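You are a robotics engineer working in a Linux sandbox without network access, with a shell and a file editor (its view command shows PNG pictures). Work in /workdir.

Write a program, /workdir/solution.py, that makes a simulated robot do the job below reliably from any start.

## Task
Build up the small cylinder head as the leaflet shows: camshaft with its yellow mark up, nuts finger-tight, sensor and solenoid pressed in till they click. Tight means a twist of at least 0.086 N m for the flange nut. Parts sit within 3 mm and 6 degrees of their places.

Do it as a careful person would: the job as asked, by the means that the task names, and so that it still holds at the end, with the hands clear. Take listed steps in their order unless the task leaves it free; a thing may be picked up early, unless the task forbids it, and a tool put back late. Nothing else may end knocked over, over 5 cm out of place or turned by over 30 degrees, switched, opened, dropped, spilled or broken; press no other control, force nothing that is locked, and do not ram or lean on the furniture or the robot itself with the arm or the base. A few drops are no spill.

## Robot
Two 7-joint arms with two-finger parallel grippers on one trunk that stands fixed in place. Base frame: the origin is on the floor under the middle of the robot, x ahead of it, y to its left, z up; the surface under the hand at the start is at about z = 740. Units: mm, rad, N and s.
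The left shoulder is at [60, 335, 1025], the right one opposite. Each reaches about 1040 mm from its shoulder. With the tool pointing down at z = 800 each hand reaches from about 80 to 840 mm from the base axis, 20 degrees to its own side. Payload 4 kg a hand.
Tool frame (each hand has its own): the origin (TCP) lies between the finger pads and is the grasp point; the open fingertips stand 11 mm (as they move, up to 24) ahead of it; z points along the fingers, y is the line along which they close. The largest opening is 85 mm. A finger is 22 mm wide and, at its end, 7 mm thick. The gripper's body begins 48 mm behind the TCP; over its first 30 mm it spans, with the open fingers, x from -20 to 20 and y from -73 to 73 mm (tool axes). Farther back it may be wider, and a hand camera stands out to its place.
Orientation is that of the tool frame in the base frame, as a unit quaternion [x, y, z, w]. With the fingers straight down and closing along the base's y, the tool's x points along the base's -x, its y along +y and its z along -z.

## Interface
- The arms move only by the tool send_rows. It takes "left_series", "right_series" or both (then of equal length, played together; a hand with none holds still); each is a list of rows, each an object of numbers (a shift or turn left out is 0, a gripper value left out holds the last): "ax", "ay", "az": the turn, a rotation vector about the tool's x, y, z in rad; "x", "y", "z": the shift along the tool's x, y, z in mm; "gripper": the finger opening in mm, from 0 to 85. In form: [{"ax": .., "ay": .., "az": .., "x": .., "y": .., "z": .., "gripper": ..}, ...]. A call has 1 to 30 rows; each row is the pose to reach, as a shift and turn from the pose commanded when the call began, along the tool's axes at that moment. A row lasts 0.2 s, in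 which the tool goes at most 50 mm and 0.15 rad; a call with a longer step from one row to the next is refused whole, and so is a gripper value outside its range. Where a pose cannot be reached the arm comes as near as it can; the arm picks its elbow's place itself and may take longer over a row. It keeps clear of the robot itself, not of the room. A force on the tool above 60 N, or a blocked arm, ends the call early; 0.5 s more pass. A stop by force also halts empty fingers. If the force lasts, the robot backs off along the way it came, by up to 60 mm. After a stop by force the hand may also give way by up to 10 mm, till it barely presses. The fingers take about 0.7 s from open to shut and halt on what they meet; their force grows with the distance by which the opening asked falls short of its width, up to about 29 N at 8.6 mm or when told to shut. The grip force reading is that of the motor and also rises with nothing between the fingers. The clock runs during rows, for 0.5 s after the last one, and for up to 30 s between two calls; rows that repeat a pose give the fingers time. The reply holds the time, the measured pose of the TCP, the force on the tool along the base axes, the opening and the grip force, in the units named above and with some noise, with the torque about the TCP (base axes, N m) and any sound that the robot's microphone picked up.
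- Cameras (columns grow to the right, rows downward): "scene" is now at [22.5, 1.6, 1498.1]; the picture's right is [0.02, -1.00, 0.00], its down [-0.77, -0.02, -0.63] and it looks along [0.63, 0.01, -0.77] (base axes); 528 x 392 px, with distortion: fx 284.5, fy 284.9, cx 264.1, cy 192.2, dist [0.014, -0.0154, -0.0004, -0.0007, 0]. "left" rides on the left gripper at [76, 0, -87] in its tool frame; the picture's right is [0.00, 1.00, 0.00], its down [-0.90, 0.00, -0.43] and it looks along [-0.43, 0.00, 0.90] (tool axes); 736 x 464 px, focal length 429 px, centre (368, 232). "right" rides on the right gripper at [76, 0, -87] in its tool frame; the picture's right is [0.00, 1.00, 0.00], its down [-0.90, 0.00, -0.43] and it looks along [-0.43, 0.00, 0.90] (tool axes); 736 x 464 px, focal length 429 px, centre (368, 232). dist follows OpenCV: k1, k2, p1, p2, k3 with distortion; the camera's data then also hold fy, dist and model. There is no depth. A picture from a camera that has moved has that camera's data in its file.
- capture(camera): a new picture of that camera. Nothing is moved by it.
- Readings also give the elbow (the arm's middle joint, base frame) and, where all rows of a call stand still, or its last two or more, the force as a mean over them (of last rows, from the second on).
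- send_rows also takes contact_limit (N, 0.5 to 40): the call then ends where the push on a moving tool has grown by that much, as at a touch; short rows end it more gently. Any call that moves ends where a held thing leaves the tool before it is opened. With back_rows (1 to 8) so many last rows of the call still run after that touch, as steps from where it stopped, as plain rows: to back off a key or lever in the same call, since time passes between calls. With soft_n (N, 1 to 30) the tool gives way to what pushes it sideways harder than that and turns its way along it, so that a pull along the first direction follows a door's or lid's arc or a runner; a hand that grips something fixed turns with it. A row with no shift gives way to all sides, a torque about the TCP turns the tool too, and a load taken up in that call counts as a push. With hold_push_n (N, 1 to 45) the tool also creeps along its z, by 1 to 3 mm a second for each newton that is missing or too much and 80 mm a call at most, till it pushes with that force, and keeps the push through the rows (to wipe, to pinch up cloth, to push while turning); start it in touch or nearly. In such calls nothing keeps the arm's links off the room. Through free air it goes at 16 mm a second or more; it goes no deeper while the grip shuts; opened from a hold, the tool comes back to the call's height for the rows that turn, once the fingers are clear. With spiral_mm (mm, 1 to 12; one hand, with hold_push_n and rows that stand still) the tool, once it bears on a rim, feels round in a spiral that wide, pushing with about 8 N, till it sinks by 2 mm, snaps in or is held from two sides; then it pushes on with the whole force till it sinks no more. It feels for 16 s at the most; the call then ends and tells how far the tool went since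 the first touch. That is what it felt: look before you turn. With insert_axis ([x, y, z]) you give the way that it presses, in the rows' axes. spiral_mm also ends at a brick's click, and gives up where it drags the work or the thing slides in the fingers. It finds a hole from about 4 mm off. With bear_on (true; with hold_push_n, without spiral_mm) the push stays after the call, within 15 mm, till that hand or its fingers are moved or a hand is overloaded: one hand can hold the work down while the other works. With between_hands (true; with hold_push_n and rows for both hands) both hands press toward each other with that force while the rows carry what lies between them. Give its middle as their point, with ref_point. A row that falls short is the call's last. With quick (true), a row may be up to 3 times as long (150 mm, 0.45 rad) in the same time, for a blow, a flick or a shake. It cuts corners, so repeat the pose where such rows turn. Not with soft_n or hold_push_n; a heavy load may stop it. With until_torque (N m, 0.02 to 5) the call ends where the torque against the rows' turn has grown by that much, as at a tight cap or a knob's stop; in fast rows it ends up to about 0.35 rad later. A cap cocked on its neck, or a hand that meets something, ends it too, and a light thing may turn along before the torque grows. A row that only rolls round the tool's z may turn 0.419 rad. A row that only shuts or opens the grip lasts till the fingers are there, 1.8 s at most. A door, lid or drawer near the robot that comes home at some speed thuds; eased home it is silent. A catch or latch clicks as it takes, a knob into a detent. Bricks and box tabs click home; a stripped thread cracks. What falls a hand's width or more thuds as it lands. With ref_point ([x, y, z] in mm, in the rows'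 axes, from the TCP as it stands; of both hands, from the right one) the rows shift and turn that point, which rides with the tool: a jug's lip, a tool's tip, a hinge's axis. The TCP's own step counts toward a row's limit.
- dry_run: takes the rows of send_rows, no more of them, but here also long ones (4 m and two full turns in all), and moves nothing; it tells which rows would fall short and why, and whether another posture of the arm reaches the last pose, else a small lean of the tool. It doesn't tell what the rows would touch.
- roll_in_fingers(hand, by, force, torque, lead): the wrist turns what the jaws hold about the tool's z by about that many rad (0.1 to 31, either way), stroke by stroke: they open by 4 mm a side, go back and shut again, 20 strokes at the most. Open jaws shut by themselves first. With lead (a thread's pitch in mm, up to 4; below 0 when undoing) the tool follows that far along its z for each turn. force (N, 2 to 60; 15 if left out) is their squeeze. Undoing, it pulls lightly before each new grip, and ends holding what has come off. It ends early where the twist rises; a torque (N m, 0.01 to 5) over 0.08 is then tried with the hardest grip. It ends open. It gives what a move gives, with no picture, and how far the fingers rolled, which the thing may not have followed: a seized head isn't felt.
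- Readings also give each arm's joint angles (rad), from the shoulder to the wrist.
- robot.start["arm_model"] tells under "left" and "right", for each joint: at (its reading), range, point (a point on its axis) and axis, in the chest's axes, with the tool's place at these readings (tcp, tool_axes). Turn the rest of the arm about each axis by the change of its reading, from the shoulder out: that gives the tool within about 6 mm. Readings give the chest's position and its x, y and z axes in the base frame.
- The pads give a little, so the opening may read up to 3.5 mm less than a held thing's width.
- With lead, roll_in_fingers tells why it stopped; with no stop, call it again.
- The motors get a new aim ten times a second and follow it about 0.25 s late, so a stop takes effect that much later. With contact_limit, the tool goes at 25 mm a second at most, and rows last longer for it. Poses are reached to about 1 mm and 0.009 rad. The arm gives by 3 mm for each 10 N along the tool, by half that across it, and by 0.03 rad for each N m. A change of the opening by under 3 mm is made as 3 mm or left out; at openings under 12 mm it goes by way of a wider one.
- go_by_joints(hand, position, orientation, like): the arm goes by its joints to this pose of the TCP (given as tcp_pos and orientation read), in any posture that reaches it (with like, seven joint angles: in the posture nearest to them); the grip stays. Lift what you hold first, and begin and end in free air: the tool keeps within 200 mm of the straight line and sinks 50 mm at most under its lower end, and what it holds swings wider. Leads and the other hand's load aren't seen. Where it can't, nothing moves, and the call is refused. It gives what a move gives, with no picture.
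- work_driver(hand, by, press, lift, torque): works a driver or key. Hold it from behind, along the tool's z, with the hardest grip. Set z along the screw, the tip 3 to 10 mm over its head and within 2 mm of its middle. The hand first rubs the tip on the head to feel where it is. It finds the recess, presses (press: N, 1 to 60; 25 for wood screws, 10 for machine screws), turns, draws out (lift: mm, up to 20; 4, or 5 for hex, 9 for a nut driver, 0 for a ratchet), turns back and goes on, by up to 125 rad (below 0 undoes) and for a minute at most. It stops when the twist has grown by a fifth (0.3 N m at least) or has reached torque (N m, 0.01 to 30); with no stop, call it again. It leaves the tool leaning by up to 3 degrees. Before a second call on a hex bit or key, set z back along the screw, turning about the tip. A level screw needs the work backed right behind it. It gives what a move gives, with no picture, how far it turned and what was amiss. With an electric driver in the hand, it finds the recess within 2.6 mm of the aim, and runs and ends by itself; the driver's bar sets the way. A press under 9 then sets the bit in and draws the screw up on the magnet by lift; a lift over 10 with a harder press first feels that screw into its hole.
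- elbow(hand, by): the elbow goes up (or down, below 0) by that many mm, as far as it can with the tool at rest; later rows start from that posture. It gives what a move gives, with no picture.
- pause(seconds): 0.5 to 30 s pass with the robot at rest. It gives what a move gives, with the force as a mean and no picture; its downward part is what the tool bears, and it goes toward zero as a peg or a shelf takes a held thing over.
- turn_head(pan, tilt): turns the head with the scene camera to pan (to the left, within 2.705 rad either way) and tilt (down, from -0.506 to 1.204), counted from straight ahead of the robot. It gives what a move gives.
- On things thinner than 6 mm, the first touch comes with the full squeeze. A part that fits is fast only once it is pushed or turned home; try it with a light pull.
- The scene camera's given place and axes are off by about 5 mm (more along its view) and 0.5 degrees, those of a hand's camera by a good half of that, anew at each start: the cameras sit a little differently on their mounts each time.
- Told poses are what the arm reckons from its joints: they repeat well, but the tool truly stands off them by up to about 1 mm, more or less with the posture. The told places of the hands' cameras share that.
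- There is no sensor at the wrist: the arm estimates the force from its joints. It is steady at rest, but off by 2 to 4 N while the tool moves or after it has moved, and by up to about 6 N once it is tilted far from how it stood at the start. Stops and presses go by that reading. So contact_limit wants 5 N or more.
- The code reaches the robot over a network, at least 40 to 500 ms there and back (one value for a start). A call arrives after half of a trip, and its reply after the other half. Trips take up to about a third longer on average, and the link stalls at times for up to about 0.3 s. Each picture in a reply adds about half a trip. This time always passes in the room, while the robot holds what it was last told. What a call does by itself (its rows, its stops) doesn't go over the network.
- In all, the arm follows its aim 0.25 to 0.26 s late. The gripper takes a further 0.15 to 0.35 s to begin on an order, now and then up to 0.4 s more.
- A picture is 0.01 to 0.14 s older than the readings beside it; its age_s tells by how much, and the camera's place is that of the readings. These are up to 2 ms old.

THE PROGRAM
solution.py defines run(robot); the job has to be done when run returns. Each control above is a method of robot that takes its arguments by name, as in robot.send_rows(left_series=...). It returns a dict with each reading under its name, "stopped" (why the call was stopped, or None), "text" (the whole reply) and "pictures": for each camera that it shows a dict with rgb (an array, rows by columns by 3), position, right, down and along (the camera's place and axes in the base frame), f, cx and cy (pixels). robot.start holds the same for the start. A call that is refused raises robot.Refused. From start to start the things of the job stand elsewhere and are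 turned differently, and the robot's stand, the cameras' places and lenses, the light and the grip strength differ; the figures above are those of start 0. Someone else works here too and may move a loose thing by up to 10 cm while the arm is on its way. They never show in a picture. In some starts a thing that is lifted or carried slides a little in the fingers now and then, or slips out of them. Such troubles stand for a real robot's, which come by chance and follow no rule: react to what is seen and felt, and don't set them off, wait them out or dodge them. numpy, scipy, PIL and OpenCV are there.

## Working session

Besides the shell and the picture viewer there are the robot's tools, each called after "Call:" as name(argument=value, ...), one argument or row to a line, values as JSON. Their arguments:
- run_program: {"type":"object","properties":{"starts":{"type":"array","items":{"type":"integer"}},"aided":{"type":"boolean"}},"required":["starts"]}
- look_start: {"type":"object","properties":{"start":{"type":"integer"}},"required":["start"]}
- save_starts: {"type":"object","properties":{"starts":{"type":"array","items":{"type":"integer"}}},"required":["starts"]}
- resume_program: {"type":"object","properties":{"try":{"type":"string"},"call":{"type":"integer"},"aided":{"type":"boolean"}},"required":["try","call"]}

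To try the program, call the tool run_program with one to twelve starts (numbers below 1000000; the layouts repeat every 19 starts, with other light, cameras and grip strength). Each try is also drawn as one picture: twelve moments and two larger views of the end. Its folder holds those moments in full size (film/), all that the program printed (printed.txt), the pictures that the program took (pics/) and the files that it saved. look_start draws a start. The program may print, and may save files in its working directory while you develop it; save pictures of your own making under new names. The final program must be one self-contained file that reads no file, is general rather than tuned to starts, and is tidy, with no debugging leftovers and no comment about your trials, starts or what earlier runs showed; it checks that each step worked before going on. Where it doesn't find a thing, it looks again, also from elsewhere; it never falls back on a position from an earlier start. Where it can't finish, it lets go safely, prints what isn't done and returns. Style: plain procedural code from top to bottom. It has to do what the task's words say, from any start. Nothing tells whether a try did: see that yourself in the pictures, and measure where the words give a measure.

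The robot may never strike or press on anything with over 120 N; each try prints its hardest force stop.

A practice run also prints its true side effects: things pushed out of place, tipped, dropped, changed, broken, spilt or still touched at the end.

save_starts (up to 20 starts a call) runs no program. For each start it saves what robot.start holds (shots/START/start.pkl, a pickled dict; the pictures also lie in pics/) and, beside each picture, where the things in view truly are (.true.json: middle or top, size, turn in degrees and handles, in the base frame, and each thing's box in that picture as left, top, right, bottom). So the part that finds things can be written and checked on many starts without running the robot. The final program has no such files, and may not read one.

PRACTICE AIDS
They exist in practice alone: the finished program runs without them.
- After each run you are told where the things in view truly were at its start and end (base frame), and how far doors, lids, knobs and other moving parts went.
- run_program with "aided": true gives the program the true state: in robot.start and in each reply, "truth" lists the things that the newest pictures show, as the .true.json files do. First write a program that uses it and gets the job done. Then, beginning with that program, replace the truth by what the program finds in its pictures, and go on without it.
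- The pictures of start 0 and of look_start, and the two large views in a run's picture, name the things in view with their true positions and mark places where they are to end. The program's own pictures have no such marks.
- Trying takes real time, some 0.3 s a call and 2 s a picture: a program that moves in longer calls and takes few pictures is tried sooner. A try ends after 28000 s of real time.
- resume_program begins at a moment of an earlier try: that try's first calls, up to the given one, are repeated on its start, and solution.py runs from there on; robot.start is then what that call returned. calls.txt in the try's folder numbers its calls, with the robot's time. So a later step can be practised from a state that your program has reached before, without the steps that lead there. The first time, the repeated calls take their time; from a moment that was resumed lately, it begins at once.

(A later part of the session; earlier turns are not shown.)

```bash
cd /workdir/dev; cat s1_shapes.py; cat devlib.py; cat rep.sh
```

```text
"""Builds up the small cylinder head: tappets, camshaft, caps, nuts, solenoid and sensor.

Every thing is found by laying its drawn edges over the hand cameras' pictures. Each part is
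measured again in the fingers, set into its place by feel and then checked by sight.
Poses are 4 x 4 matrices in the base frame; lengths are in mm, angles in rad.
"""
from functools import cache
from itertools import product

import cv2
import numpy as np
from numpy import pi
from numpy.linalg import inv, norm
from scipy.spatial.transform import Rotation

# ---------------------------------------------------------------- poses

TABLE = 740.0
HANDS = ("left", "right")


def shift(x=0.0, y=0.0, z=0.0):
    pose = np.eye(4)
    pose[:3, 3] = x, y, z
    return pose


def turn(x=0.0, y=0.0, z=0.0):
    pose = np.eye(4)
    pose[:3, :3] = Rotation.from_rotvec([x, y, z]).as_matrix()
    return pose


def apply(pose, points):
    return np.asarray(points, float) @ pose[:3, :3].T + pose[:3, 3]


def pointing(point, yaw, tilt=0.0, roll=0.0):
    """Tool pose with the fingers down and the camera looking towards yaw; tilt leans them that way."""
    return shift(*point) @ turn(z=yaw) @ turn(y=-tilt) @ turn(x=roll) @ turn(y=pi)


def angles_of(pose):
    yaw, pitch, roll = Rotation.from_matrix((pose @ turn(y=pi))[:3, :3]).as_euler("ZYX")
    return np.array([yaw, -pitch, roll])


def heading(vector):
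    return np.arctan2(vector[1], vector[0])


def wrap(angle):
    return (angle + pi) % (2 * pi) - pi


def angle_between(a, b):
    return np.arccos(np.clip(a @ b / norm(a) / norm(b), -1, 1))


def cross(a, b):
    return np.array([a[1] * b[2] - a[2] * b[1], a[2] * b[0] - a[0] * b[2], a[0] * b[1] - a[1] * b[0]])


# ---------------------------------------------------------------- shapes of the things
# A shape has solids (upright rods and blocks), the edges that show in a picture, and the rods
# whose side outlines show.

def rod(z0, z1, radius, x=0.0, y=0.0):
    return {"round": True, "middle": np.array([x, y, (z0 + z1) / 2]),
            "half": np.array([radius, radius, (z1 - z0) / 2])}


def block(x0, x1, y0, y1, z0, z1):
    low, high = np.array([x0, y0, z0], float), np.array([x1, y1, z1], float)
    return {"round": False, "middle": (low + high) / 2, "half": np.abs(high - low) / 2}


def ring(z, radius, x=0.0, y=0.0, pitch=1.5):
    a = np.linspace(0, 2 * pi, max(16, int(2 * pi * radius / pitch)), endpoint=False) + 0.03
    return np.stack([x + radius * np.cos(a), y + radius * np.sin(a), z + 0 * a, -np.sin(a), np.cos(a), 0 * a], 1)


def line(a, b, pitch=1.5):
    a, b = np.array(a, float), np.array(b, float)
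    count = max(2, int(norm(b - a) / pitch))
    points = a + (b - a) * (np.arange(count)[:, None] + 0.5) / count
    return np.hstack([points, np.tile((b - a) / norm(b - a), (count, 1))])


def chain(corners, pitch=1.5):
    return np.vstack([line(a, b, pitch) for a, b in zip(corners, corners[1:])])


def rectangle(x0, x1, y0, y1, z, pitch=1.5):
    return chain([(x0, y0, z), (x1, y0, z), (x1, y1, z), (x0, y1, z), (x0, y0, z)], pitch)


def corners_of(solid):
    """Points whose hull is the solid."""
    if solid["round"]:
        around = [(np.cos(a), np.sin(a)) for a in np.arange(12) * pi / 6]
    else:
        around = [(-1, -1), (-1, 1), (1, 1), (1, -1)]
    return solid["middle"] + solid["half"] * np.array([(x, y, z) for x, y in around for z in (-1, 1)])


def shape(solids, edges, outlined=()):
    corners, edges = np.vstack([corners_of(solid) for solid in solids]), np.vstack(edges)
    return {"solids": list(solids), "edges": edges, "outlined": list(outlined), "corners": corners,
            "points": np.vstack([edges[:, :3], corners]), "middle": (corners.min(0) + corners.max(0)) / 2,
            "length": np.ptp(corners, axis=0).max()}


def stepped(steps, more_solids=(), more_edges=(), pitch=1.5):
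    """A turned part from its steps (from, to, radius)."""
    rods = [rod(*step) for step in steps]
    rings = [ring(z, radius, pitch=pitch) for z0, z1, radius in steps for z in (z0, z1)]
    return shape(rods + list(more_solids), rings + list(more_edges), rods)


def plug_shape(length):
    return stepped([(1.15, 15.45, 8.26), (15.45, 17.55, 8.44), (17.55, 23, 8.26), (23, 26, 12.42),
                    (26, length - 12, 11.35), (length - 11, length, 7.35)],
                   [rod(0, 2, 6.9), rod(26, length - 11, 10.4)], [ring(0, 6.9), ring(length - 11, 10.4, pitch=3)])


# The head's frame: x along the camshaft, towards the sensor's corner; z up from the table.
CAM_Y, CAM_Z, CAP_TOP, STUD_TOP, TUB_FLOOR, PORT_TOP = 14.0, 99.0, 119.0, 127.0, 58, 84.0
BORES = [(x, CAM_Y) for x in (-81, -29, 29, 81)]
SADDLES = [(x, CAM_Y) for x in (-55, 55)]
STUDS = [(x, y + side) for x, y in SADDLES for side in (-24, 24)]
PORTS = {"solenoid": (-5, -43), "sensor": (88, -43)}
BOLT_HOLES = [(90, 48), (0, 48), (-90, 48), (40, -43), (-88, -43)]
HEXAGON = [(7.6 * np.cos(a), 7.6 * np.sin(a)) for a in np.arange(7) * pi / 3]
PLUG_LENGTH = {"solenoid": 68.0, "sensor": 56.0}

SHAPES = {
    "head": shape(
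        [block(-112, 112, -66, 66, 0, TUB_FLOOR), block(-116, 116, -66, 70, 0, 50)]
        + [block(-112, 112, 60 * s, 66 * s, TUB_FLOOR, 63) for s in (-1, 1)]
        + [block(106 * s, 112 * s, -66, 66, TUB_FLOOR, 63) for s in (-1, 1)]
        + [rod(TUB_FLOOR, 70.5, 18.4, x, y) for x, y in BORES]
        + [rod(TUB_FLOOR, 82.6, 12.7, x, y) for x, y in PORTS.values()]
        + [block(x - 9, x + 9, y - 33, y + 33, TUB_FLOOR, CAM_Z) for x, y in SADDLES]
        + [rod(CAM_Z, STUD_TOP, 3.9, x, y) for x, y in STUDS],
        [rectangle(-111.9, 111.9, -65.9, 65.9, 63, 4)]
        + [ring(60, radius, x, y) for x, y in BOLT_HOLES for radius in (5.05, 9)]
        + [ring(z, radius, x, y, 3) for x, y in BORES for z, radius in ((71.7, 18.45), (70.5, 15.15))]
        + [ring(z, radius, x, y, 2) for x, y in PORTS.values() for z, radius in ((83.7, 12.7), (82.6, 8.55))]
        + [rectangle(x - 9.1, x + 9.1, y + 12.1 * s, y + 33.1 * s, CAM_Z, 4) for x, y in SADDLES for s in (-1, 1)]
        + [ring(STUD_TOP, 2.8, x, y) for x, y in STUDS]),
    "tappet": stepped([(0.9, 22.9, 15)], [rod(0, 24, 14.2)], [ring(24, 14.2, pitch=1)], pitch=2),
    # The camshaft's z runs along it, away from the flange; its x points to the yellow mark.
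    "camshaft": stepped(
        [(-129.5, -118, 20.8), (-118, -87, 11.5), (-68.8, -66, 15.5), (-66, -44, 11.9), (-44, -41.2, 15.5),
         (-23, 23, 11.5), (46.4, 63.6, 11.9), (87, 99.7, 11.5)],
        [rod(-118, 99, 11.4)] + [rod(z - 6, z + 6, 16) for z in (-81, -29, 29, 81)]
        + [rod(z - 6, z + 6, 10, y=y) for z, y in ((-81, -12.5), (-29, 12.5), (29, -12.5), (81, 12.5))],
        [ring(z + side, 16, pitch=2.5) for z in (-81, -29, 29, 81) for side in (-6.1, 6.1)], pitch=2.5),
    "cap": shape(
        [block(-9, 9, -24, 24, 0, 19.6)] + [rod(0, 19.4, 9.1, y=y) for y in (-24, 24)],
        [ring(z, radius, y=y, pitch=1.2)
         for y in (-24, 24) for z, radius in ((20, 4.38), (19.3, 9.1), (0, 4.38), (0, 9.1))]
        + [line([x, -15, 19.6], [x, 15, 19.6], 1.2) for x in (-9.07, 9.07)]
        + [chain([(x, 12 * np.cos(a), 12 * np.sin(a)) for a in np.linspace(0, pi, 13)]) for x in (-9.07, 9.07)]),
    "nut": shape([rod(0, 0.8, 8.48), rod(0, 12, 6.75)],
                 [ring(12, 4.2, pitch=0.8), ring(0, 4.2, pitch=0.8), ring(0.2, 8.48, pitch=1)]
                 + [chain([(x, y, z) for x, y in HEXAGON], 0.9) for z in (2.1, 12)]
                 + [line((x, y, 2.5), (x, y, 11.5), 1.2) for x, y in HEXAGON[1:]]),
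    "solenoid": plug_shape(PLUG_LENGTH["solenoid"]),
    "sensor": plug_shape(PLUG_LENGTH["sensor"]),
    "stand": shape([block(-60, 60, -25, 25, 0, 6)] + [rod(6, 31, 12.6, x) for x in (-35, 35)],
                   [rectangle(-60, 60, -25, 25, 6, 3)] + [ring(31, r, x) for x in (-35, 35) for r in (9, 12.6)]),
    "rest": shape([block(-85, 85, -35, 35, 0, 8)]
                  + [block(x - 6, x + 6, y - 6, y + 6, 8, 46) for x in (-55, 55) for y in (-24, 24)],
                  [rectangle(-85, 85, -35, 35, 8, 3)]),
    # The leaflet's frame lies in the middle of its lower edge; it leans back towards its y.
    "leaflet": shape(
        [block(-210, 210, y, 254, 0, 1.08 * y) for y in range(2, 203, 5)],
        [line([-210, 0, 2], [210, 0, 2], 4)] + [line([x, 0, 2], [x, 202, 218], 4) for x in (-210, 210)]),
}
FLANGE = stepped([(-129.5, -118, 20.8), (-118, -87, 11.5)])
TIP_RADIUS = 5.5  # of the rounded corners of the fingertips


def fingertip(gap):
    """How far the fingertips stand ahead of the TCP at this opening."""
    return np.sqrt(57.5 ** 2 - (gap / 2 - 5.5) ** 2) - 33.1


def finger_pads(gap):
    tip = fingertip(gap)
    return [block(-11, 11, side * gap / 2, side * (gap / 2 + 7), tip - 38, tip) for side in (-1, 1)]


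def gripper_solids(gap):
    tip = fingertip(gap)
    solids = [block(-20, 20, -42, 42, -100, -48), rod(-300, -100, 40), block(60, 101, -17, 17, -120, -80),
              block(35, 70, -8, 8, -130, -103), block(-56, -30, -17, 17, -123, -84),
              block(35, 82, -47, 47, -166, -143)]
    for side in (-1, 1):
        inner = side * gap / 2
        solids += [block(-8, 8, inner, inner + side * 13.5, tip - 38, tip - 6),
                   block(-14, 14, inner, inner + side * 33, tip - 60, tip - 42),
                   block(-19, 19, inner, inner + side * 17, tip - 60, tip - 36),
                   block(-19, 19, side * min(gap / 2, 10), side * (62 + gap / 6), -96, tip - 60)]
    return solids + finger_pads(gap)


def finger_edges(gap):
    tip, edges = fingertip(gap), []
    for side in (-1, 1):
        y = side * gap / 2
        edges += [line([-6, y, tip], [5, y, tip], 0.6), line([-10.9, y, tip - 6], [-10.9, y, tip - 30], 1),
                  line([10.9, y + side * 6.7, tip - 5], [10.9, y + side * 6.7, tip - 12], 0.7),
                  line([9.6, y + side * 1.5, tip - 1.3], [9.6, y + side * 5.7, tip - 1.3], 0.4)]
    return np.vstack(edges)


import pickle as _pk, copy as _cp, traceback as _tb
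_N=[0]; _LOG=[]; _OUT=[]
def _f(a):
    if isinstance(a,np.ndarray) and a.shape==(4,4): return '<%s %s>'%(_f(a[:3,3]),_f(np.degrees(Rotation.from_matrix(a[:3,:3]).as_euler('ZYX'))))
    if isinstance(a,(np.ndarray,list,tuple)) and len(a) and not isinstance(a[0],str): return '['+' '.join(_f(v) for v in a)+']'
    if isinstance(a,(float,np.floating)): return ('%.2f'%a).rstrip('0').rstrip('.')
    return str(a)
def dev(*a):
    t='%6.1f '%(STATE['reply']['time'] if STATE['reply'] else 0)+' '.join(_f(v) for v in a)
    if STATE['robot'] is None: print(t)
    else: open('log.txt','a').write(t+'\n')
def dev_shot(hand,reply={}):
    _N[0]+=1
    _LOG.append(dict(n=_N[0],hand=hand,gap=finger_gap(hand),**_cp.deepcopy(dict(arms=ARMS,things=THINGS)),time=STATE['reply']['time'],truth=reply.get('truth'),bare=np.packbits(BARE)))
    dev('      shot',_N[0]-1,hand)
    _pk.dump(_LOG,open('shots.pkl','wb'))
_STD=('time','left_','right_','chest','head pan','left joints allow','right joints allow','stopped')
def dev_extra(r): return ' | '.join(l for l in r['text'].split('\n') if not l.startswith(_STD))
def dev_state(h):
    r=STATE['reply']; return 'p=%s F=%s T=%s gap=%s gf=%s j7=%s'%(_f(r[h+'_tcp_pos']),_f(r[h+'_force']),_f(r[h+'_wrist_torque']),r[h+'_finger_gap'],r[h+'_grip_force'],r[h+'_joint angles'][6] if h+'_joint angles' in r else list(r))

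_DROP={'at':None}
def dev_drop(hand,path):
    f=_DROP['at']
    k=f(hand,path) if f else None
    if k is None: return False
    k=int(np.clip(k,0,len(path)-1)); a=max(0,k-8)
    if a and not follow(hand,path[:a]): return True
    seg=(path+[path[-1]]*3)[a:k+3]; rows=rows_for(hand,seg); w=min(85,finger_gap(hand)+9)
    for r in rows[hand+'_series'][max(0,k-a-1):]: r['gripper']=w
    dev('DEVDROP',ARMS[hand]['held']['kind'],k,len(path),path[k]@ARMS[hand]['in_hand'])
    note_reply(STATE['robot'].send_rows(**rows)); set_fingers(hand,w)
    return True

def dev_truth(kind,place):
    T=[t for t in ((_LOG[-1]['truth'] if _LOG else None) or []) if _KIND[t['name']]==kind]
    if not T: return ''
    t=min(T,key=lambda t:norm(t['centre']-place)); return 'true %s tilt %s'%(_f(t['centre']),t['tilt'])
def dev_twist(hand): pass
def dev_end():
    if the('head'):
        p=the('head')['pose'][:3,3]; look_down(hand_near(p),p,330,kinds=())
        for t in _LOG[-1]['truth'] or []:
            if _KIND[t['name']] in SEATS: dev('END',_KIND[t['name']],apply(inv(the('head')['pose']),t['centre']).round(),t['tilt'])
_KIND={'small cylinder head':'head','bucket tappet':'tappet','short camshaft':'camshaft','camshaft bearing cap':'cap','flange nut':'nut','cam sensor':'sensor','oil solenoid':'solenoid','sensor stand':'stand','camshaft rest':'rest','leaflet':'leaflet'}
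#!/bin/sh
# rep.sh runs/015_*
for d in "$@"; do echo "== $d"; grep -E "LOST|MISLAID|HUNT|STUCK|NOT |NO CLICK|Traceback|Error|GONE|SPIRAL|HIGH|DEVDROP|refused|thud|force stop|60 N" $d/log.txt | cut -c1-170; 
echo "  marks: $(grep MARK $d/log.txt | awk '{printf "%s/%s ", $4, $NF}')"
python3 - $d <<'P'
import sys,re,numpy as np
want={'tappet':[(x,14,70) for x in(-81,-29,29,81)],'camshaft':[(-15,14,99)],'cap':[(x,14,109) for x in(-55,55)],'nut':[(x,y,125) for x in(-55,55) for y in(-10,38)],'sensor':[(88,-43,89)],'solenoid':[(-5,-43,95)]}
T=open(sys.argv[1]+'/log.txt').read(); got=[(m[0],np.array(m[1].split(),float),float(m[2])) for m in re.findall(r'END (\w+) \[(.*?)\] (\S+)',T)]
bad=[(k,p) for k in want for p in want[k] if not any(g[0]==k and np.linalg.norm(g[1]-p)<2.9 and g[2]<5 for g in got)]
print('  RESULT','OK' if not bad else bad,'tight',len(re.findall(r'\d +TIGHT',T)),'clicks',len(re.findall(r'\d +CLICK',T)),'camtilt',[g[2] for g in got if g[0]=='camshaft'])
P
done
```

```bash
cd /workdir/dev; cat s5_plan.py
```

```text
# ---------------------------------------------------------------- room for the hand

MAP_CORNER, MAP_SIZE = np.array([0.0, -800.0]), (1600, 1250)
MARGINS = ((1, np.inf), (4, 2.0), (9, 0.6))  # what it costs to come this near to a thing
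HOVER = 70


def height_map(things):
    """The height of what stands on each square millimetre of the table."""
    heights = np.zeros(MAP_SIZE, np.uint8)
    hulls = [apply(thing["pose"], corners_of(solid)) for thing in things for solid in SHAPES[thing["kind"]]["solids"]]
    for hull in sorted(hulls, key=lambda points: points[:, 2].max()):
        cells = np.round(hull[:, :2] - MAP_CORNER).astype(np.int32)
        cv2.fillConvexPoly(heights, cv2.convexHull(cells), round(hull[:, 2].max() - TABLE))
    return heights


def obstacles(but=None):
    """Height maps widened by each margin. The seated camshaft has a layer of its own, as fingers fit under it."""
    bridge = [thing for thing in placed(but) if thing["seat"] is SEATS["camshaft"][0]]
    standing = [thing for thing in placed(but) if thing["seat"] is not SEATS["camshaft"][0]]
    layers = np.dstack([height_map(standing), height_map(bridge)])
    discs = [cv2.getStructuringElement(cv2.MORPH_ELLIPSE, (2 * margin + 1,) * 2) for margin, _ in MARGINS]
    return [cv2.dilate(layers, disc) for disc in discs]


def touching(points, layers, gap=0.8):
    (standing, bridge), z = sample(layers, points[:, :2] - MAP_CORNER).T + gap, points[:, 2] - TABLE
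    return ((z < standing) | (np.abs(z - CAM_Z) < bridge - CAM_Z)).any()


def clear_height(start, goal):
    """The height at which the hand passes over all that stands between these poses."""
    lane = np.zeros(MAP_SIZE, np.uint8)
    cv2.line(lane, *(np.round(pose[:2, 3] - MAP_CORNER).astype(int).tolist() for pose in (start, goal)), 1, 320)
    return TABLE + 105 + max(100.0, (height_map(placed()) * lane).max() if the("leaflet") else 218.0)


def skin(solid, pitch, thicker=0.0):
    """Points all over the solid's surface."""
    half = solid["half"] + thicker
    grid = np.stack(np.meshgrid(*[np.linspace(-h, h, 2 + int(2 * h / pitch)) for h in half]), -1).reshape(-1, 3)
    grid = grid[(np.abs(grid) > half - 0.01).any(1)]
    if solid["round"]:
        grid[:, :2] /= np.maximum(norm(grid[:, :2], axis=1, keepdims=True) / half[0], 1)
    return solid["middle"] + grid


@cache
def gripper_points(gap):
    """Points all over the gripper; those far from the fingertips stand off a little more."""
    return np.vstack([skin(solid, 14, 3) if solid["middle"][2] < -70 else skin(solid, 7)
                      for solid in gripper_solids(gap)])


def tightness(tool, gaps, maps):
    """How tight a pose is for the gripper at these openings: infinite where it would touch."""
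    points = apply(tool, np.vstack([gripper_points(gap) for gap in gaps]))
    points = points[points[:, 2] < TABLE + 220]
    return next((cost for (_, cost), layers in zip(MARGINS, maps) if touching(points, layers)), 0.0)


# ---------------------------------------------------------------- carrying

CARRY_FLOOR, CARRY_ROOM, CARRY_STEP = 22, 12, 17.0


def way_round(hand, start, goal):
    """The corner of the way from start to goal that keeps in reach, over bare table and off its edge."""
    table = np.zeros(BARE.shape, np.uint8)
    cv2.fillConvexPoly(table, cv2.convexHull(cv2.findNonZero(np.uint8(BARE))), 1)
    from_edge = cv2.distanceTransform(table, cv2.DIST_L2, 5) * 10
    heights = cv2.dilate(sample(height_map(placed()), TABLE_GRID[..., :2] - MAP_CORNER), np.ones((5, 5), np.uint8))
    shoulder = ARMS[hand]["shoulder"][:2]
    too_far = norm(TABLE_GRID[..., :2] - shoulder, axis=-1) - max(norm(start - shoulder), norm(goal - shoulder), 680)
    risks = 1 + heights / 10 + np.maximum(90 - from_edge, 0) / 10 + np.maximum(too_far, 0) / 2
    corners, shares = TABLE_GRID[..., :2].reshape(-1, 2), np.linspace(0, 1, 60)[:, None, None]
    costs = sum(sample(risks, (end + (corners - end) * shares - corners[0]) / 10).mean(0) * norm(corners - end, axis=1)
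                for end in (start, goal))
    return corners[costs.argmin()]


def low_path(hand, goal, corner, long_turn):
    """Poses by way of the corner on which hand and part pass just clear of all that stands there."""
    start, arm = tool_pose(hand), ARMS[hand]
    first, change = angles_of(start), angles_of(goal) - angles_of(start)
    change[0] = wrap(change[0]) - long_turn * np.copysign(2 * pi, wrap(change[0]))
    stops = np.array([start[:2, 3], corner, goal[:2, 3]])
    lengths = np.cumsum(np.r_[0, norm(np.diff(stops, axis=0), axis=1) + 0.01])
    shares = np.linspace(0, 1, int(max(lengths[-1] / CARRY_STEP, norm(change) / 0.11)) + 2)
    places = np.stack([np.interp(shares * lengths[-1], lengths, stops[:, k]) for k in (0, 1)], 1)
    poses = [pointing(place, *(first + change * share)) for place, share in zip(places, shares)]
    points = np.vstack([gripper_points(arm["width"]), apply(arm["in_hand"], SHAPES[arm["held"]["kind"]]["points"])])
    heights = TABLE + CARRY_ROOM + np.maximum(obstacles()[-1].max(2), CARRY_FLOOR)
    rows_apart = np.abs(np.subtract.outer(range(len(poses)), range(len(poses))))
    needed = levels = np.r_[start[2, 3], [TABLE] * (len(poses) - 2), goal[2, 3]]
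    for _ in range(4):  # the higher the hand, the shorter its reach, so it may pass over other things
        passing = [apply(within_reach(hand, shift(z=z) @ pose), points) for z, pose in zip(levels, poses)]
        lacking = [(sample(heights, at[:, :2] - MAP_CORNER) - at[:, 2]).max() for at in passing]
        needed = np.maximum(needed, levels + lacking)
        levels = (needed - 20 * np.maximum(rows_apart - 1, 0)).max(1)
    poses = [within_reach(hand, shift(z=z) @ pose) for z, pose in zip(levels, poses)]
    return path_between(start, poses[0], CARRY_STEP) + poses[1:] + path_between(poses[-1], goal, CARRY_STEP)


def carry(hand, goal):
    """Takes the held part to the goal, gently and low; high over everything only where the arm can't go that way."""
    ends = tool_pose(hand)[:2, 3], goal[:2, 3]
    for corner in (way_round(hand, *ends), np.mean(ends, 0)):
        paths = [low_path(hand, goal, corner, long_turn) for long_turn in (0, 1)]
        for path in sorted(paths, key=lambda path: sum(0.3 + min(posture(hand, pose)[0], 20) for pose in path)):
            stations = [within_reach(hand, pose) for pose in path[::1 + len(path) // 28]] + [goal]
            dev("   dry", STATE["robot"].dry_run(**rows_for(hand, stations))["text"][:300].replace("\n", " "), rows_for(hand, stations)[hand + "_series"][-1]["az"])  # dev
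            if "fall short" not in STATE["robot"].dry_run(**rows_for(hand, stations))["text"]:
                dev("   carry", len(path), corner, "top", max(pose[2, 3] for pose in path) - goal[2, 3], "worst", max(posture(hand, pose)[0] for pose in path))  # dev
                if dev_drop(hand, path): return False  # dev
                return follow(hand, path) and is_at(hand, goal, 12, 0.06)
    dev("   HIGH CARRY")  # dev
    return travel(hand, goal)


# ---------------------------------------------------------------- ways to hold the parts

def hold(frame, width, low, tilt, cost):
    """The tool's pose on a part: the fingers close along the frame's y, lean about it, and end at the height low."""
    aside = 7 * np.sin(tilt)
    tool = (frame @ shift(z=low + (11 - abs(aside)) * abs(np.sin(tilt))) @ pointing((0, 0, 0), 0, tilt)
            @ shift(-aside, 0, -fingertip(width)))
    return {"tool": tool, "width": width, "cost": cost}


TILTS = (0, 0.1, -0.1, 0.25, -0.25, 0.5, -0.5, 0.75, -0.75, 1, -1)
# The holds with which the parts fit into the head.
PLUG_HOLDS = [hold(shift(z=38) @ turn(y=-pi / 2) @ shift(z=-12) @ turn(z=yaw), 23, 2, -way * lean, lean / 2)
              for yaw, way in ((0, 1), (pi, -1)) for lean in (0.8, 0.95)]
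HOLDS = {
    "tappet": [hold(np.eye(4), 30, 15.5, tilt, 25 * abs(tilt)) for tilt in (0, 0.15, -0.15)],
    "camshaft": [hold(shift(z=-6) @ turn(z=pi + roll) @ turn(y=-pi / 2) @ turn(z=yaw), 23, -10, tilt, 6 * abs(tilt))
                 for yaw in (0, pi) for roll in (0, 0.2, -0.2, 0.4, -0.4) for tilt in (0, 0.2, -0.2)],
    "cap": [hold(np.eye(4), 66, 5, tilt, 4 * abs(tilt)) for tilt in (0, 0.25, -0.25, 0.5, -0.5)],
    "nut": [hold(np.eye(4), 13, 3.2, 0, 0)],
    "solenoid": PLUG_HOLDS, "sensor": PLUG_HOLDS,
}
SEATS = {
    "tappet": [shift(x, y, 58) for x, y in BORES],
    "camshaft": [shift(0, CAM_Y, CAM_Z - 45) @ ON_REST],
    "cap": [shift(x, y, CAM_Z) for x, y in SADDLES],
    "nut": [shift(x, y, CAP_TOP) for x, y in STUDS],
    "solenoid": [shift(*PORTS["solenoid"], PORT_TOP - 23)], "sensor": [shift(*PORTS["sensor"], PORT_TOP - 23)],
}
# How far above its seat a part first touches the head, and how far it may stay above it when it is set in.
ENTRY = {"tappet": 14, "camshaft": 20, "cap": 28, "nut": 8, "solenoid": 23, "sensor": 23}
PROUD = {"tappet": 3.5, "camshaft": 2.5, "cap": 2.5, "nut": 12, "solenoid": 10, "sensor": 10}
# How far a part may slide sideways in the fingers, and how far swing.
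PLAY = {"tappet": (0, 0), "camshaft": (2, 0.2), "cap": (0.5, 0.08), "nut": (0, 0),
        "solenoid": (5, 0.24), "sensor": (5, 0.24)}
# From how far aslant a part still tips back onto its foot.
TIPS_BACK = {"tappet": 0.72, "cap": 0.5, "nut": 0.85}
THREAD, PITCH, NUT_TORQUE = 7.1, 1.25, 0.2


def alike(kind, pose, anyhow=False):
    """The poses in which the part looks the same; anyhow, a nut's flats may point any way."""
    count = {"camshaft": 1, "cap": 2, "nut": 24 if anyhow else 6}.get(kind, 24)
    if count == 24 and abs(pose[2, 2]) < 0.95:
        pose = pose @ turn(z=heading(pose[2, :2]) + pi)
    return [pose @ turn(z=2 * pi * k / count) for k in range(count)]


def failures_near(hand, tool):
    """How often the hand has failed about here; tries with the tool turned another way count less."""
    return sum(1 if angle_between(pose[:3, 0], tool[:3, 0]) < 0.6 else 0.4
               for other, pose in FAILED if other == hand and norm(pose[:3, 3] - tool[:3, 3]) < 30)


def easiest(hand, grip, poses, maps, rise=0.0, coming_from=None):
    """Of the part's poses, the one that is easiest with this hold: its cost, itself and the opening."""
    chosen = np.inf, None, None
    for pose in poses:
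        tool = pose @ grip["tool"]
        if tool[2, 2] > -0.5 or 6 * abs(tool[2, 1]) > min(chosen[0], 3.6):
            continue
        cost = posture(hand, shift(z=rise) @ tool)[0] + 6 * abs(tool[2, 1]) + 5 * failures_near(hand, tool)
        if coming_from is not None:
            cost += 0.15 * angle_between(tool[:3, 1], coming_from[:3, 1])
        for extra, dearer in ((14, 0), (7, 0.8)):
            if cost + dearer < chosen[0]:
                total = cost + dearer + tightness(tool, (grip["width"], grip["width"] + extra), maps)
                if total < chosen[0] and tightness(tool @ shift(z=-HOVER), (grip["width"] + extra,), maps) < np.inf:
                    chosen = total, pose, grip["width"] + extra
    return chosen


def cheapest(plans):
    return min(plans, key=lambda plan: plan["cost"], default={"cost": np.inf})


def free_seats(kind):
    return [seat for seat in SEATS[kind] if not any(thing["seat"] is seat for thing in THINGS)]


def ways_into_head(kind, maps):
    """For each hand and hold that can fit such a part, the easiest free seat."""
    ways, seats = [], free_seats(kind)
    poses = [alike(kind, the("head")["pose"] @ seat, True) for seat in seats]
    for hand, grip in product(HANDS, HOLDS[kind]):
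        costs = [easiest(hand, grip, options, maps, ENTRY[kind])[0] + grip["cost"] for options in poses]
        if min(costs) < np.inf:
            ways.append({"hand": hand, "grip": grip, "seat": seats[np.argmin(costs)], "cost": min(costs)})
    return ways


def with_pick(way, poses, maps):
    cost, pose, opening = easiest(way["hand"], way["grip"], poses, maps, 10)
    return {**way, "cost": way["cost"] + cost, "pick": pose, "opening": opening}


def free_spots(count):
    """Bare places on the table, those in easy reach of both hands first."""
    heights = sample(height_map(placed()), TABLE_GRID[..., :2] - MAP_CORNER)
    room = cv2.distanceTransform(np.uint8(BARE & (heights == 0)), cv2.DIST_L2, 5) * 10
    costs = norm(TABLE_GRID[..., :2] - [480, 0], axis=-1) + 5 * np.maximum(90 - room, 0) + 1e4 * (room < 45)
    spots = []
    while len(spots) < count and costs.min() < 1e4:
        spots.append(TABLE_GRID[np.unravel_index(costs.argmin(), costs.shape)])
        costs[norm(TABLE_GRID - spots[-1], axis=-1) < 70] = 1e4
    return spots


def long_axis(kind, pose):
    return pose[:3, 1 if kind == "cap" else 2]


def surface_of(thing):
    return apply(thing["pose"], np.vstack([skin(solid, 2) for solid in SHAPES[thing["kind"]]["solids"]]))


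def other_holds(thing, maps):
    """Holds from every side that has room, however the part lies; they serve only to move it."""
    pose, points, holds = thing["pose"], surface_of(thing), []
    axis = long_axis(thing["kind"], pose)
    yaws = heading(axis if abs(axis[2]) < 0.95 else pose[:3, 0]) + np.arange(24) * pi / 12
    for yaw, tilt, aside, depth in product(yaws, TILTS, (0, 4.5, -4.5, 8.5, -8.5), (-2, 1, 4, 8)):
        tips = pointing(centre_of(thing), yaw, tilt) @ shift(aside, 0, depth)
        local = apply(inv(tips), points)
        local = local[(np.abs(local[:, 0]) < 12.5) & (local[:, 2] < 0)]
        low, high = local[:, 1].min(), local[:, 1].max()
        width = round(high - low)
        if width > (25 if thing["kind"] == "camshaft" else 70) or local[:, 2].min() < -42:
            continue
        tool = tips @ shift(0, (low + high) / 2, -fingertip(width))
        if tightness(tool, (width, width + 7), maps[:1]) < np.inf:
            contacts = [local[np.abs(local[:, 1] - side) < 0.3][:, ::2] for side in (low, high)]
            length = min(norm(np.ptp(contact, axis=0)) for contact in contacts)
            skew = norm(contacts[0].mean(0) - contacts[1].mean(0)) / width
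            cost = 4 * (length < 7.5) + 200 * skew ** 2 + abs(aside) / 12 + 0.04 * (8 - depth) ** 2 + width / 15
            holds.append({"tool": inv(pose) @ tool, "width": width, "cost": cost})
    return holds


def landing(kind, grip):
    """How a part in this hold comes down on the table, as nearly the usual way up as the hand can lean:
    its pose about the spot, by what angle it then has to tip over, and how far it has to fall."""
    usual, form = usual_way(kind), SHAPES[kind]
    up, along = usual[2, :3] @ grip["tool"][:3, :3], grip["tool"][2, :3]
    if kind not in TIPS_BACK:
        up = along * along[2] - [0, 0, 1.0001]
    tool = pointing((0, 0, 0), 0, np.clip(np.arctan2(-up[0], -up[2]) * (abs(up[1]) < 0.8), -1, 1))
    pose = tool @ inv(grip["tool"])
    lowest = apply(pose, form["corners"])[:, 2].min()
    fall = max(0, lowest + 1.5 - apply(tool, gripper_points(grip["width"]))[:, 2].min())
    yaw = heading(long_axis(kind, usual)) - heading(long_axis(kind, pose))
    pose = turn(z=yaw) @ shift(*-apply(pose, form["middle"])[:2], fall - lowest) @ pose
    return pose, angle_between(tool[2, :3], up), fall


def landings(kind, grip, spot):
    count, pose = {"tappet": 24, "nut": 24, "cap": 2}.get(kind, 1), landing(kind, grip)[0]
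    return [spot @ turn(z=2 * pi * k / count) @ pose for k in range(count)]


def plan_to_move(thing, ways):
    """How to lay the part, the usual way up or nearer to that, on a bare spot from where one of these ways is easy."""
    kind, maps, grips, picks, plans = thing["kind"], obstacles(thing), [], [], []
    for grip in other_holds(thing, maps) + HOLDS[kind]:
        _, tips_by, fall = landing(kind, grip)
        cost = grip["cost"] + 2 + 3 * tips_by + 12 * (tips_by > TIPS_BACK.get(kind, pi)) + fall
        grips.append({"grip": grip, "seat": None, "cost": cost})
    for hand in HANDS:
        options = [with_pick({**grip, "hand": hand}, [thing["pose"]], maps) for grip in grips]
        picks += sorted(options, key=lambda option: option["cost"])[:8]
    for place, yaw in product(free_spots(6), np.arange(12) * pi / 6 if kind not in ("tappet", "nut") else (0,)):
        spot = shift(*place) @ turn(z=yaw)
        pose = spot @ usual_way(kind)
        if sample(maps[-1], apply(pose, SHAPES[kind]["points"])[:, :2] - MAP_CORNER).any():
            continue
        onwards = cheapest(with_pick(way, alike(kind, pose), maps) for way in ways)["cost"] if ways else 0.0
        for pick in picks:
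            if pick["cost"] + onwards < cheapest(plans)["cost"]:
                cost = easiest(pick["hand"], pick["grip"], landings(kind, pick["grip"], spot), maps, 10)[0]
                plans.append({**pick, "cost": pick["cost"] + cost + onwards, "spot": spot})
    return {**cheapest(plans), "thing": thing}


def off_top(camshaft):
    """By how much the camshaft has to be turned for its mark to be on top."""
    return heading(camshaft["pose"][2, :2])


def rolled_over(thing):
    return thing["kind"] == "camshaft" and the("rest") is not None and abs(off_top(thing)) > 0.7


def plan_to_rest(camshaft):
    """How to lay the camshaft back on its rest, turned as it is."""
    maps, plans = obstacles(camshaft), []
    for grip, hand, yaw in product(other_holds(camshaft, maps), HANDS, (0, pi)):
        spot = the("rest")["pose"] @ turn(z=yaw) @ shift(SHAPES["camshaft"]["middle"][2], 0, 23)
        cost = grip["cost"] + easiest(hand, grip, landings("camshaft", grip, spot), maps, 10)[0]
        way = {"hand": hand, "grip": grip, "seat": None, "spot": spot, "cost": cost}
        plans.append(with_pick(way, [camshaft["pose"]], maps))
    return {**cheapest(plans), "thing": camshaft}


def plan_for(thing):
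    """How to take the part: straight into a seat or, where that is awkward, first to a handier place."""
    kind, maps = thing["kind"], obstacles(thing)
    if rolled_over(thing):
        plan = plan_to_rest(thing)
        return plan if plan["cost"] < np.inf else plan_to_move(thing, [])
    ways = ways_into_head(kind, maps)
    poses = [] if kind in TIPS_BACK and thing["pose"][2, 2] < 0.995 else alike(kind, thing["pose"])
    direct = {**cheapest(with_pick(way, poses, maps) for way in ways), "thing": thing}
    if not ways or direct["cost"] < cheapest(ways)["cost"] + 6:
        return direct
    return cheapest([direct, plan_to_move(thing, ways)])


def way_out(thing, tool, width, maps):
    """Where the gripped part is drawn first: straight up or, from under something, back along the fingers."""
    points = np.vstack([surface_of(thing), apply(tool, gripper_points(width))])
    move = min((np.array([0, 0, 45.0]), -HOVER * tool[:3, 2]),
               key=lambda move: sum(touching(points + move * share, maps[0]) for share in np.arange(0.2, 3, 0.2)))
    return shift(*move) @ tool


def free_run(points, way, layers):
    """How far, up to 45 mm, these points can slide that way."""
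    return next((length for length in range(0, 45, 3) if touching(points + way * (length + 3), layers, -2.0)), 45)


def touches_for(thing, maps):
    """The ways to set the shut fingertips onto the part's top."""
    points, middle, touches = surface_of(thing), centre_of(thing), []
    over = [*middle[:2], points[norm((points - middle)[:, :2], axis=1) < 11, 2].max() + TIP_RADIUS]
    for yaw, tilt, ahead, aside in product(np.arange(24) * pi / 12, TILTS, (0, 4, -4), (0, 5, -5)):
        tool = (shift(*over) @ turn(z=yaw) @ pointing((ahead, aside, 0), 0, tilt)
                @ shift(-TIP_RADIUS * np.sign(tilt), 0, TIP_RADIUS - fingertip(0)))
        if tightness(tool, (0,), maps[:1]) + tightness(tool @ shift(z=-HOVER), (0,), maps[:1]) < np.inf:
            cost = 3 * abs(tilt) + (abs(ahead) + abs(aside)) / 3
            touches += [{"thing": thing, "hand": hand, "tool": tool, "cost": cost + 5 * failures_near(hand, tool)}
                        for hand in HANDS if posture(hand, tool)[0] < np.inf]
    return touches


def plan_to_drag(thing):
    """How to draw the part, under the shut fingertips, to where the fingers have most room to take it."""
    maps, moves = obstacles(thing), []
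    touches, narrowed = touches_for(thing, maps), cv2.erode(maps[0], np.ones((5, 5), np.uint8))
    for angle in np.arange(16) * pi / 8 + heading(the("head")["pose"][:3, 0]):
        way = turn(z=angle)[:3, 0]
        room = free_run(surface_of(thing), way, narrowed)
        for length in (room, room / 2):
            if length > 5 and touches:
                holds = other_holds({**thing, "pose": shift(*way * length) @ thing["pose"]}, maps)
                moves.append((len(holds) + length / 100, way * length))
    for _, move in sorted(moves, key=lambda option: -option[0]):
        plans = []
        for touch in touches:
            poses = [shift(*move * share) @ touch["tool"] for share in np.linspace(0, 1, 4)]
            worst = max(posture(touch["hand"], pose)[0] + tightness(pose, (0,), maps) for pose in poses)
            plans.append({**touch, "move": move, "cost": touch["cost"] + worst})
        if cheapest(plans)["cost"] < np.inf:
            return cheapest(plans)
    return cheapest([])
```

```bash
cd /workdir; ls runs | tail -30; grep -n -B30 -A45 "LOST" runs/019_start145/log.txt | cut -c1-260 | head -150
```

```text
017_start127
017_start128
017_start129
017_start130
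017_start131
017_start132
018_start300
018_start301
018_start302
018_start303
018_start304
018_start305
018_start306
018_start307
018_start308
018_start309
018_start310
018_start311
019_start141
019_start142
019_start143
019_start144
019_start145
019_start146
019_start147
019_start148
019_start149
019_start150
019_start151
019_start152
168- 459.6       shot 46 left
169- 459.6    held <[0.01 0 0.03] [0.03 -0.04 -0]> 0.58 <[-0.01 0 0.06] [0.03 -0.07 -0]> 0.58
170- 459.6    head <[0.04 -0 -0.13] [0.01 0.01 -0.01]> 0.76
171- 463.1    settled <[-0.29 0.27 0.16] [0.18 0.12 0.12]>
172- 467.8    felt <[-0.36 -0.12 -1.64] [-0.15 -0.13 0.18]> p=[598.3 87.3 852.3] F=[1.5 -0.8 -3.5] T=[0.33 0.18 -0.18] gap=23.5 gf=37.9 j7=0.794
173- 467.8    proud camshaft -0.36
174- 471.0       shot 47 left
175- 471.0    head <[-0.02 -0.09 -0.18] [0.05 -0.04 0.01]> 0.77
176- 471.0    inspect camshaft [0.06 0.17 -0.11] 0.68 true [597 78 839] tilt 1
177- 477.9       shot 48 left
178- 477.9    MARK left -0.08 0.59 [0.25 0.53 0.05] true [597 78 839] tilt 1
179- 486.2       shot 49 left
180- 486.2    things cap[684 255]0.94 nut[526 171]0.78
181- 486.2 PLAN cap 0.61 left seat
182- 495.1       shot 50 left
183- 495.1    hover [0.65 0.33 0.12] <[-0.5 0.54 0.12] [0.06 0 0]> 0.96
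184- 498.8    settled <[0.4 0.4 -0.45] [0.07 -0.09 0.07]>
185- 501.1    felt <[-0.35 -0.42 1.65] [0.07 -0.09 0.07]> p=[684.5 255.3 760.8] F=[-1 -2 -0.2] T=[0.33 0.03 0.08] gap=80.0 gf=0.0 j7=-1.59
186- 503.2    settled <[-0.89 -0.48 -0.75] [0.07 0.34 -0.11]>
187- 504.9    shut p=[684.1 255.2 763.2] F=[-1.3 -1.9 0.2] T=[0.37 -0.11 -0.09] gap=66.5 gf=37.6 j7=-1.59
188- 507.4       shot 51 left
189- 507.4    held <[-0.15 0 -0] [-0.14 -0 0.05]> 0.78 <[-0.25 -0 0.12] [-0.14 -0.04 0.04]> 0.78
190- 507.4    bring over 1.08 80
191- 507.4    dry every row is in reach 3.05
192- 507.4    carry 33 [440 220] top 0 worst 0
193- 516.1       shot 52 left
194- 516.1    held <[1.42 -0.1 0.02] [0.09 0.04 -0.07]> 0.15 <[0.59 0.04 8.64] [-0.25 -3.35 0.13]> 0.37
195- 516.1    head <[-0.01 -0.3 -0.09] [-0.04 -0.04 -0.01]> 0.72
196- 517.9    reply left stopped in row 2 (left hand): the held thing left the tool |  p=[596.7 38.3 898.6] F=[5 -3.3 1] T=[0.3 -0.33 -0.07] gap=45.2 gf=4.8 j7=0.78
197- 520.0    settled <[-0.59 0.63 0.64] [0.15 0.14 0]>
198: 520.0 LOST cap p=[589 39.2 894] F=[-1 -1.3 -0.9] T=[0.19 -0.02 -0.06] gap=0.0 gf=30.6 j7=0.787
199- 520.8 MISLAID cap [588.97 38.77 880.85]
200- 528.0       shot 53 left
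201- 528.0    things sta[577 -155]0.64 sen[399 18]0.65 sol[490 115]0.55 cap[519 15]0.36 nut[647 -80]0.87 nut[527 172]0.76 nut[419 -182]0.66
202- 546.4       shot 54 right
203- 553.9       shot 55 right
204- 562.2       shot 56 right
205- 570.4       shot 57 right
206- 570.4    HUNT cap [519.41 15.19 749.79] 21 4 -> [531.62 17.35 795.42] [-0.97 0.23 -0.03] 0.33 true [579 40 849] tilt 0
207- 617.1       shot 58 right
208- 625.1       shot 59 right
209- 633.6       shot 60 right
210- 641.5       shot 61 right
211- 641.5    HUNT cap [540.48 -45.27 752] 21 4 -> [550.32 -26.24 792.97] [0.2 0.81 0.55] 0.22 true [579 40 849] tilt 0
212- 687.9       shot 62 left
213- 687.9    things sen[397 17]0.65 sol[489 114]0.58 cap[521 16]0.36 nut[646 -80]0.82 nut[419 -182]0.81 nut[526 172]0.74
214- 706.3       shot 63 right
215- 714.0       shot 64 right
216- 722.9       shot 65 right
217- 731.1       shot 66 right
218- 731.1    HUNT cap [529.32 94.45 752] 21 4 -> [528.92 95.15 795.67] [0.97 -0.23 -0.03] 0.29 true [579 40 849] tilt 0
219- 779.0       shot 67 left
220- 786.3       shot 68 left
221- 793.9       shot 69 left
222- 801.1       shot 70 left
223- 801.1    HUNT cap [599.57 15.89 814.51] 76 4 -> [578.55 39.95 848.27] [0 0 1] 0.55 true [579 40 849] tilt 0
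224- 839.4       shot 71 left
225- 839.4    things cap[536 405]0.93 nut[526 171]0.71
226- 839.4 PLAN cap 0.61 left seat
227- 846.0       shot 72 left
228- 846.0    hover [0.04 0.08 0.27] <[-0.06 -0.06 0.27] [-0.02 0.01 -0]> 0.95
229- 849.7    settled <[0.25 -0.19 0.21] [-0.03 -0.34 0.15]>
230- 851.8    felt <[0.01 0.37 0.11] [-0.03 0.22 -0.03]> p=[536.3 405.1 762.5] F=[0.8 -1.5 0] T=[0.26 0.23 -0.04] gap=80.5 gf=0.1 j7=-0.469
231- 851.8    settled <[0.01 0.37 0.11] [-0.03 0.22 -0.03]>
232- 853.7    shut p=[536.3 405.3 763] F=[0.7 -1.4 0.2] T=[0.25 0.22 -0.03] gap=66.5 gf=37.2 j7=-0.468
233- 856.2       shot 73 left
234- 856.2    held <[0.38 0.01 0.06] [-0.06 0.1 0.06]> 0.77 <[0.33 0.02 0.12] [-0.06 0.11 0.06]> 0.77
235- 856.2    bring over 0.79 80
236- 856.2    dry every row is in reach -1.15
237- 856.2    carry 24 [530 160] top 0 worst 0
238- 863.1       shot 74 left
239- 863.1    held <[-0.03 -0.02 0.03] [0.02 -0.07 0.08]> 0.75 <[-0.16 -0.02 0.2] [0.01 -0.1 0.09]> 0.74
240- 863.1    head <[0.7 4.02 0.69] [-0.18 -0.01 -0.01]> 0.29
241- 863.1 NOT PLACED
242- 863.1    bring over 0.09 80
243- 863.1    dry every row is in reach 0.61
```

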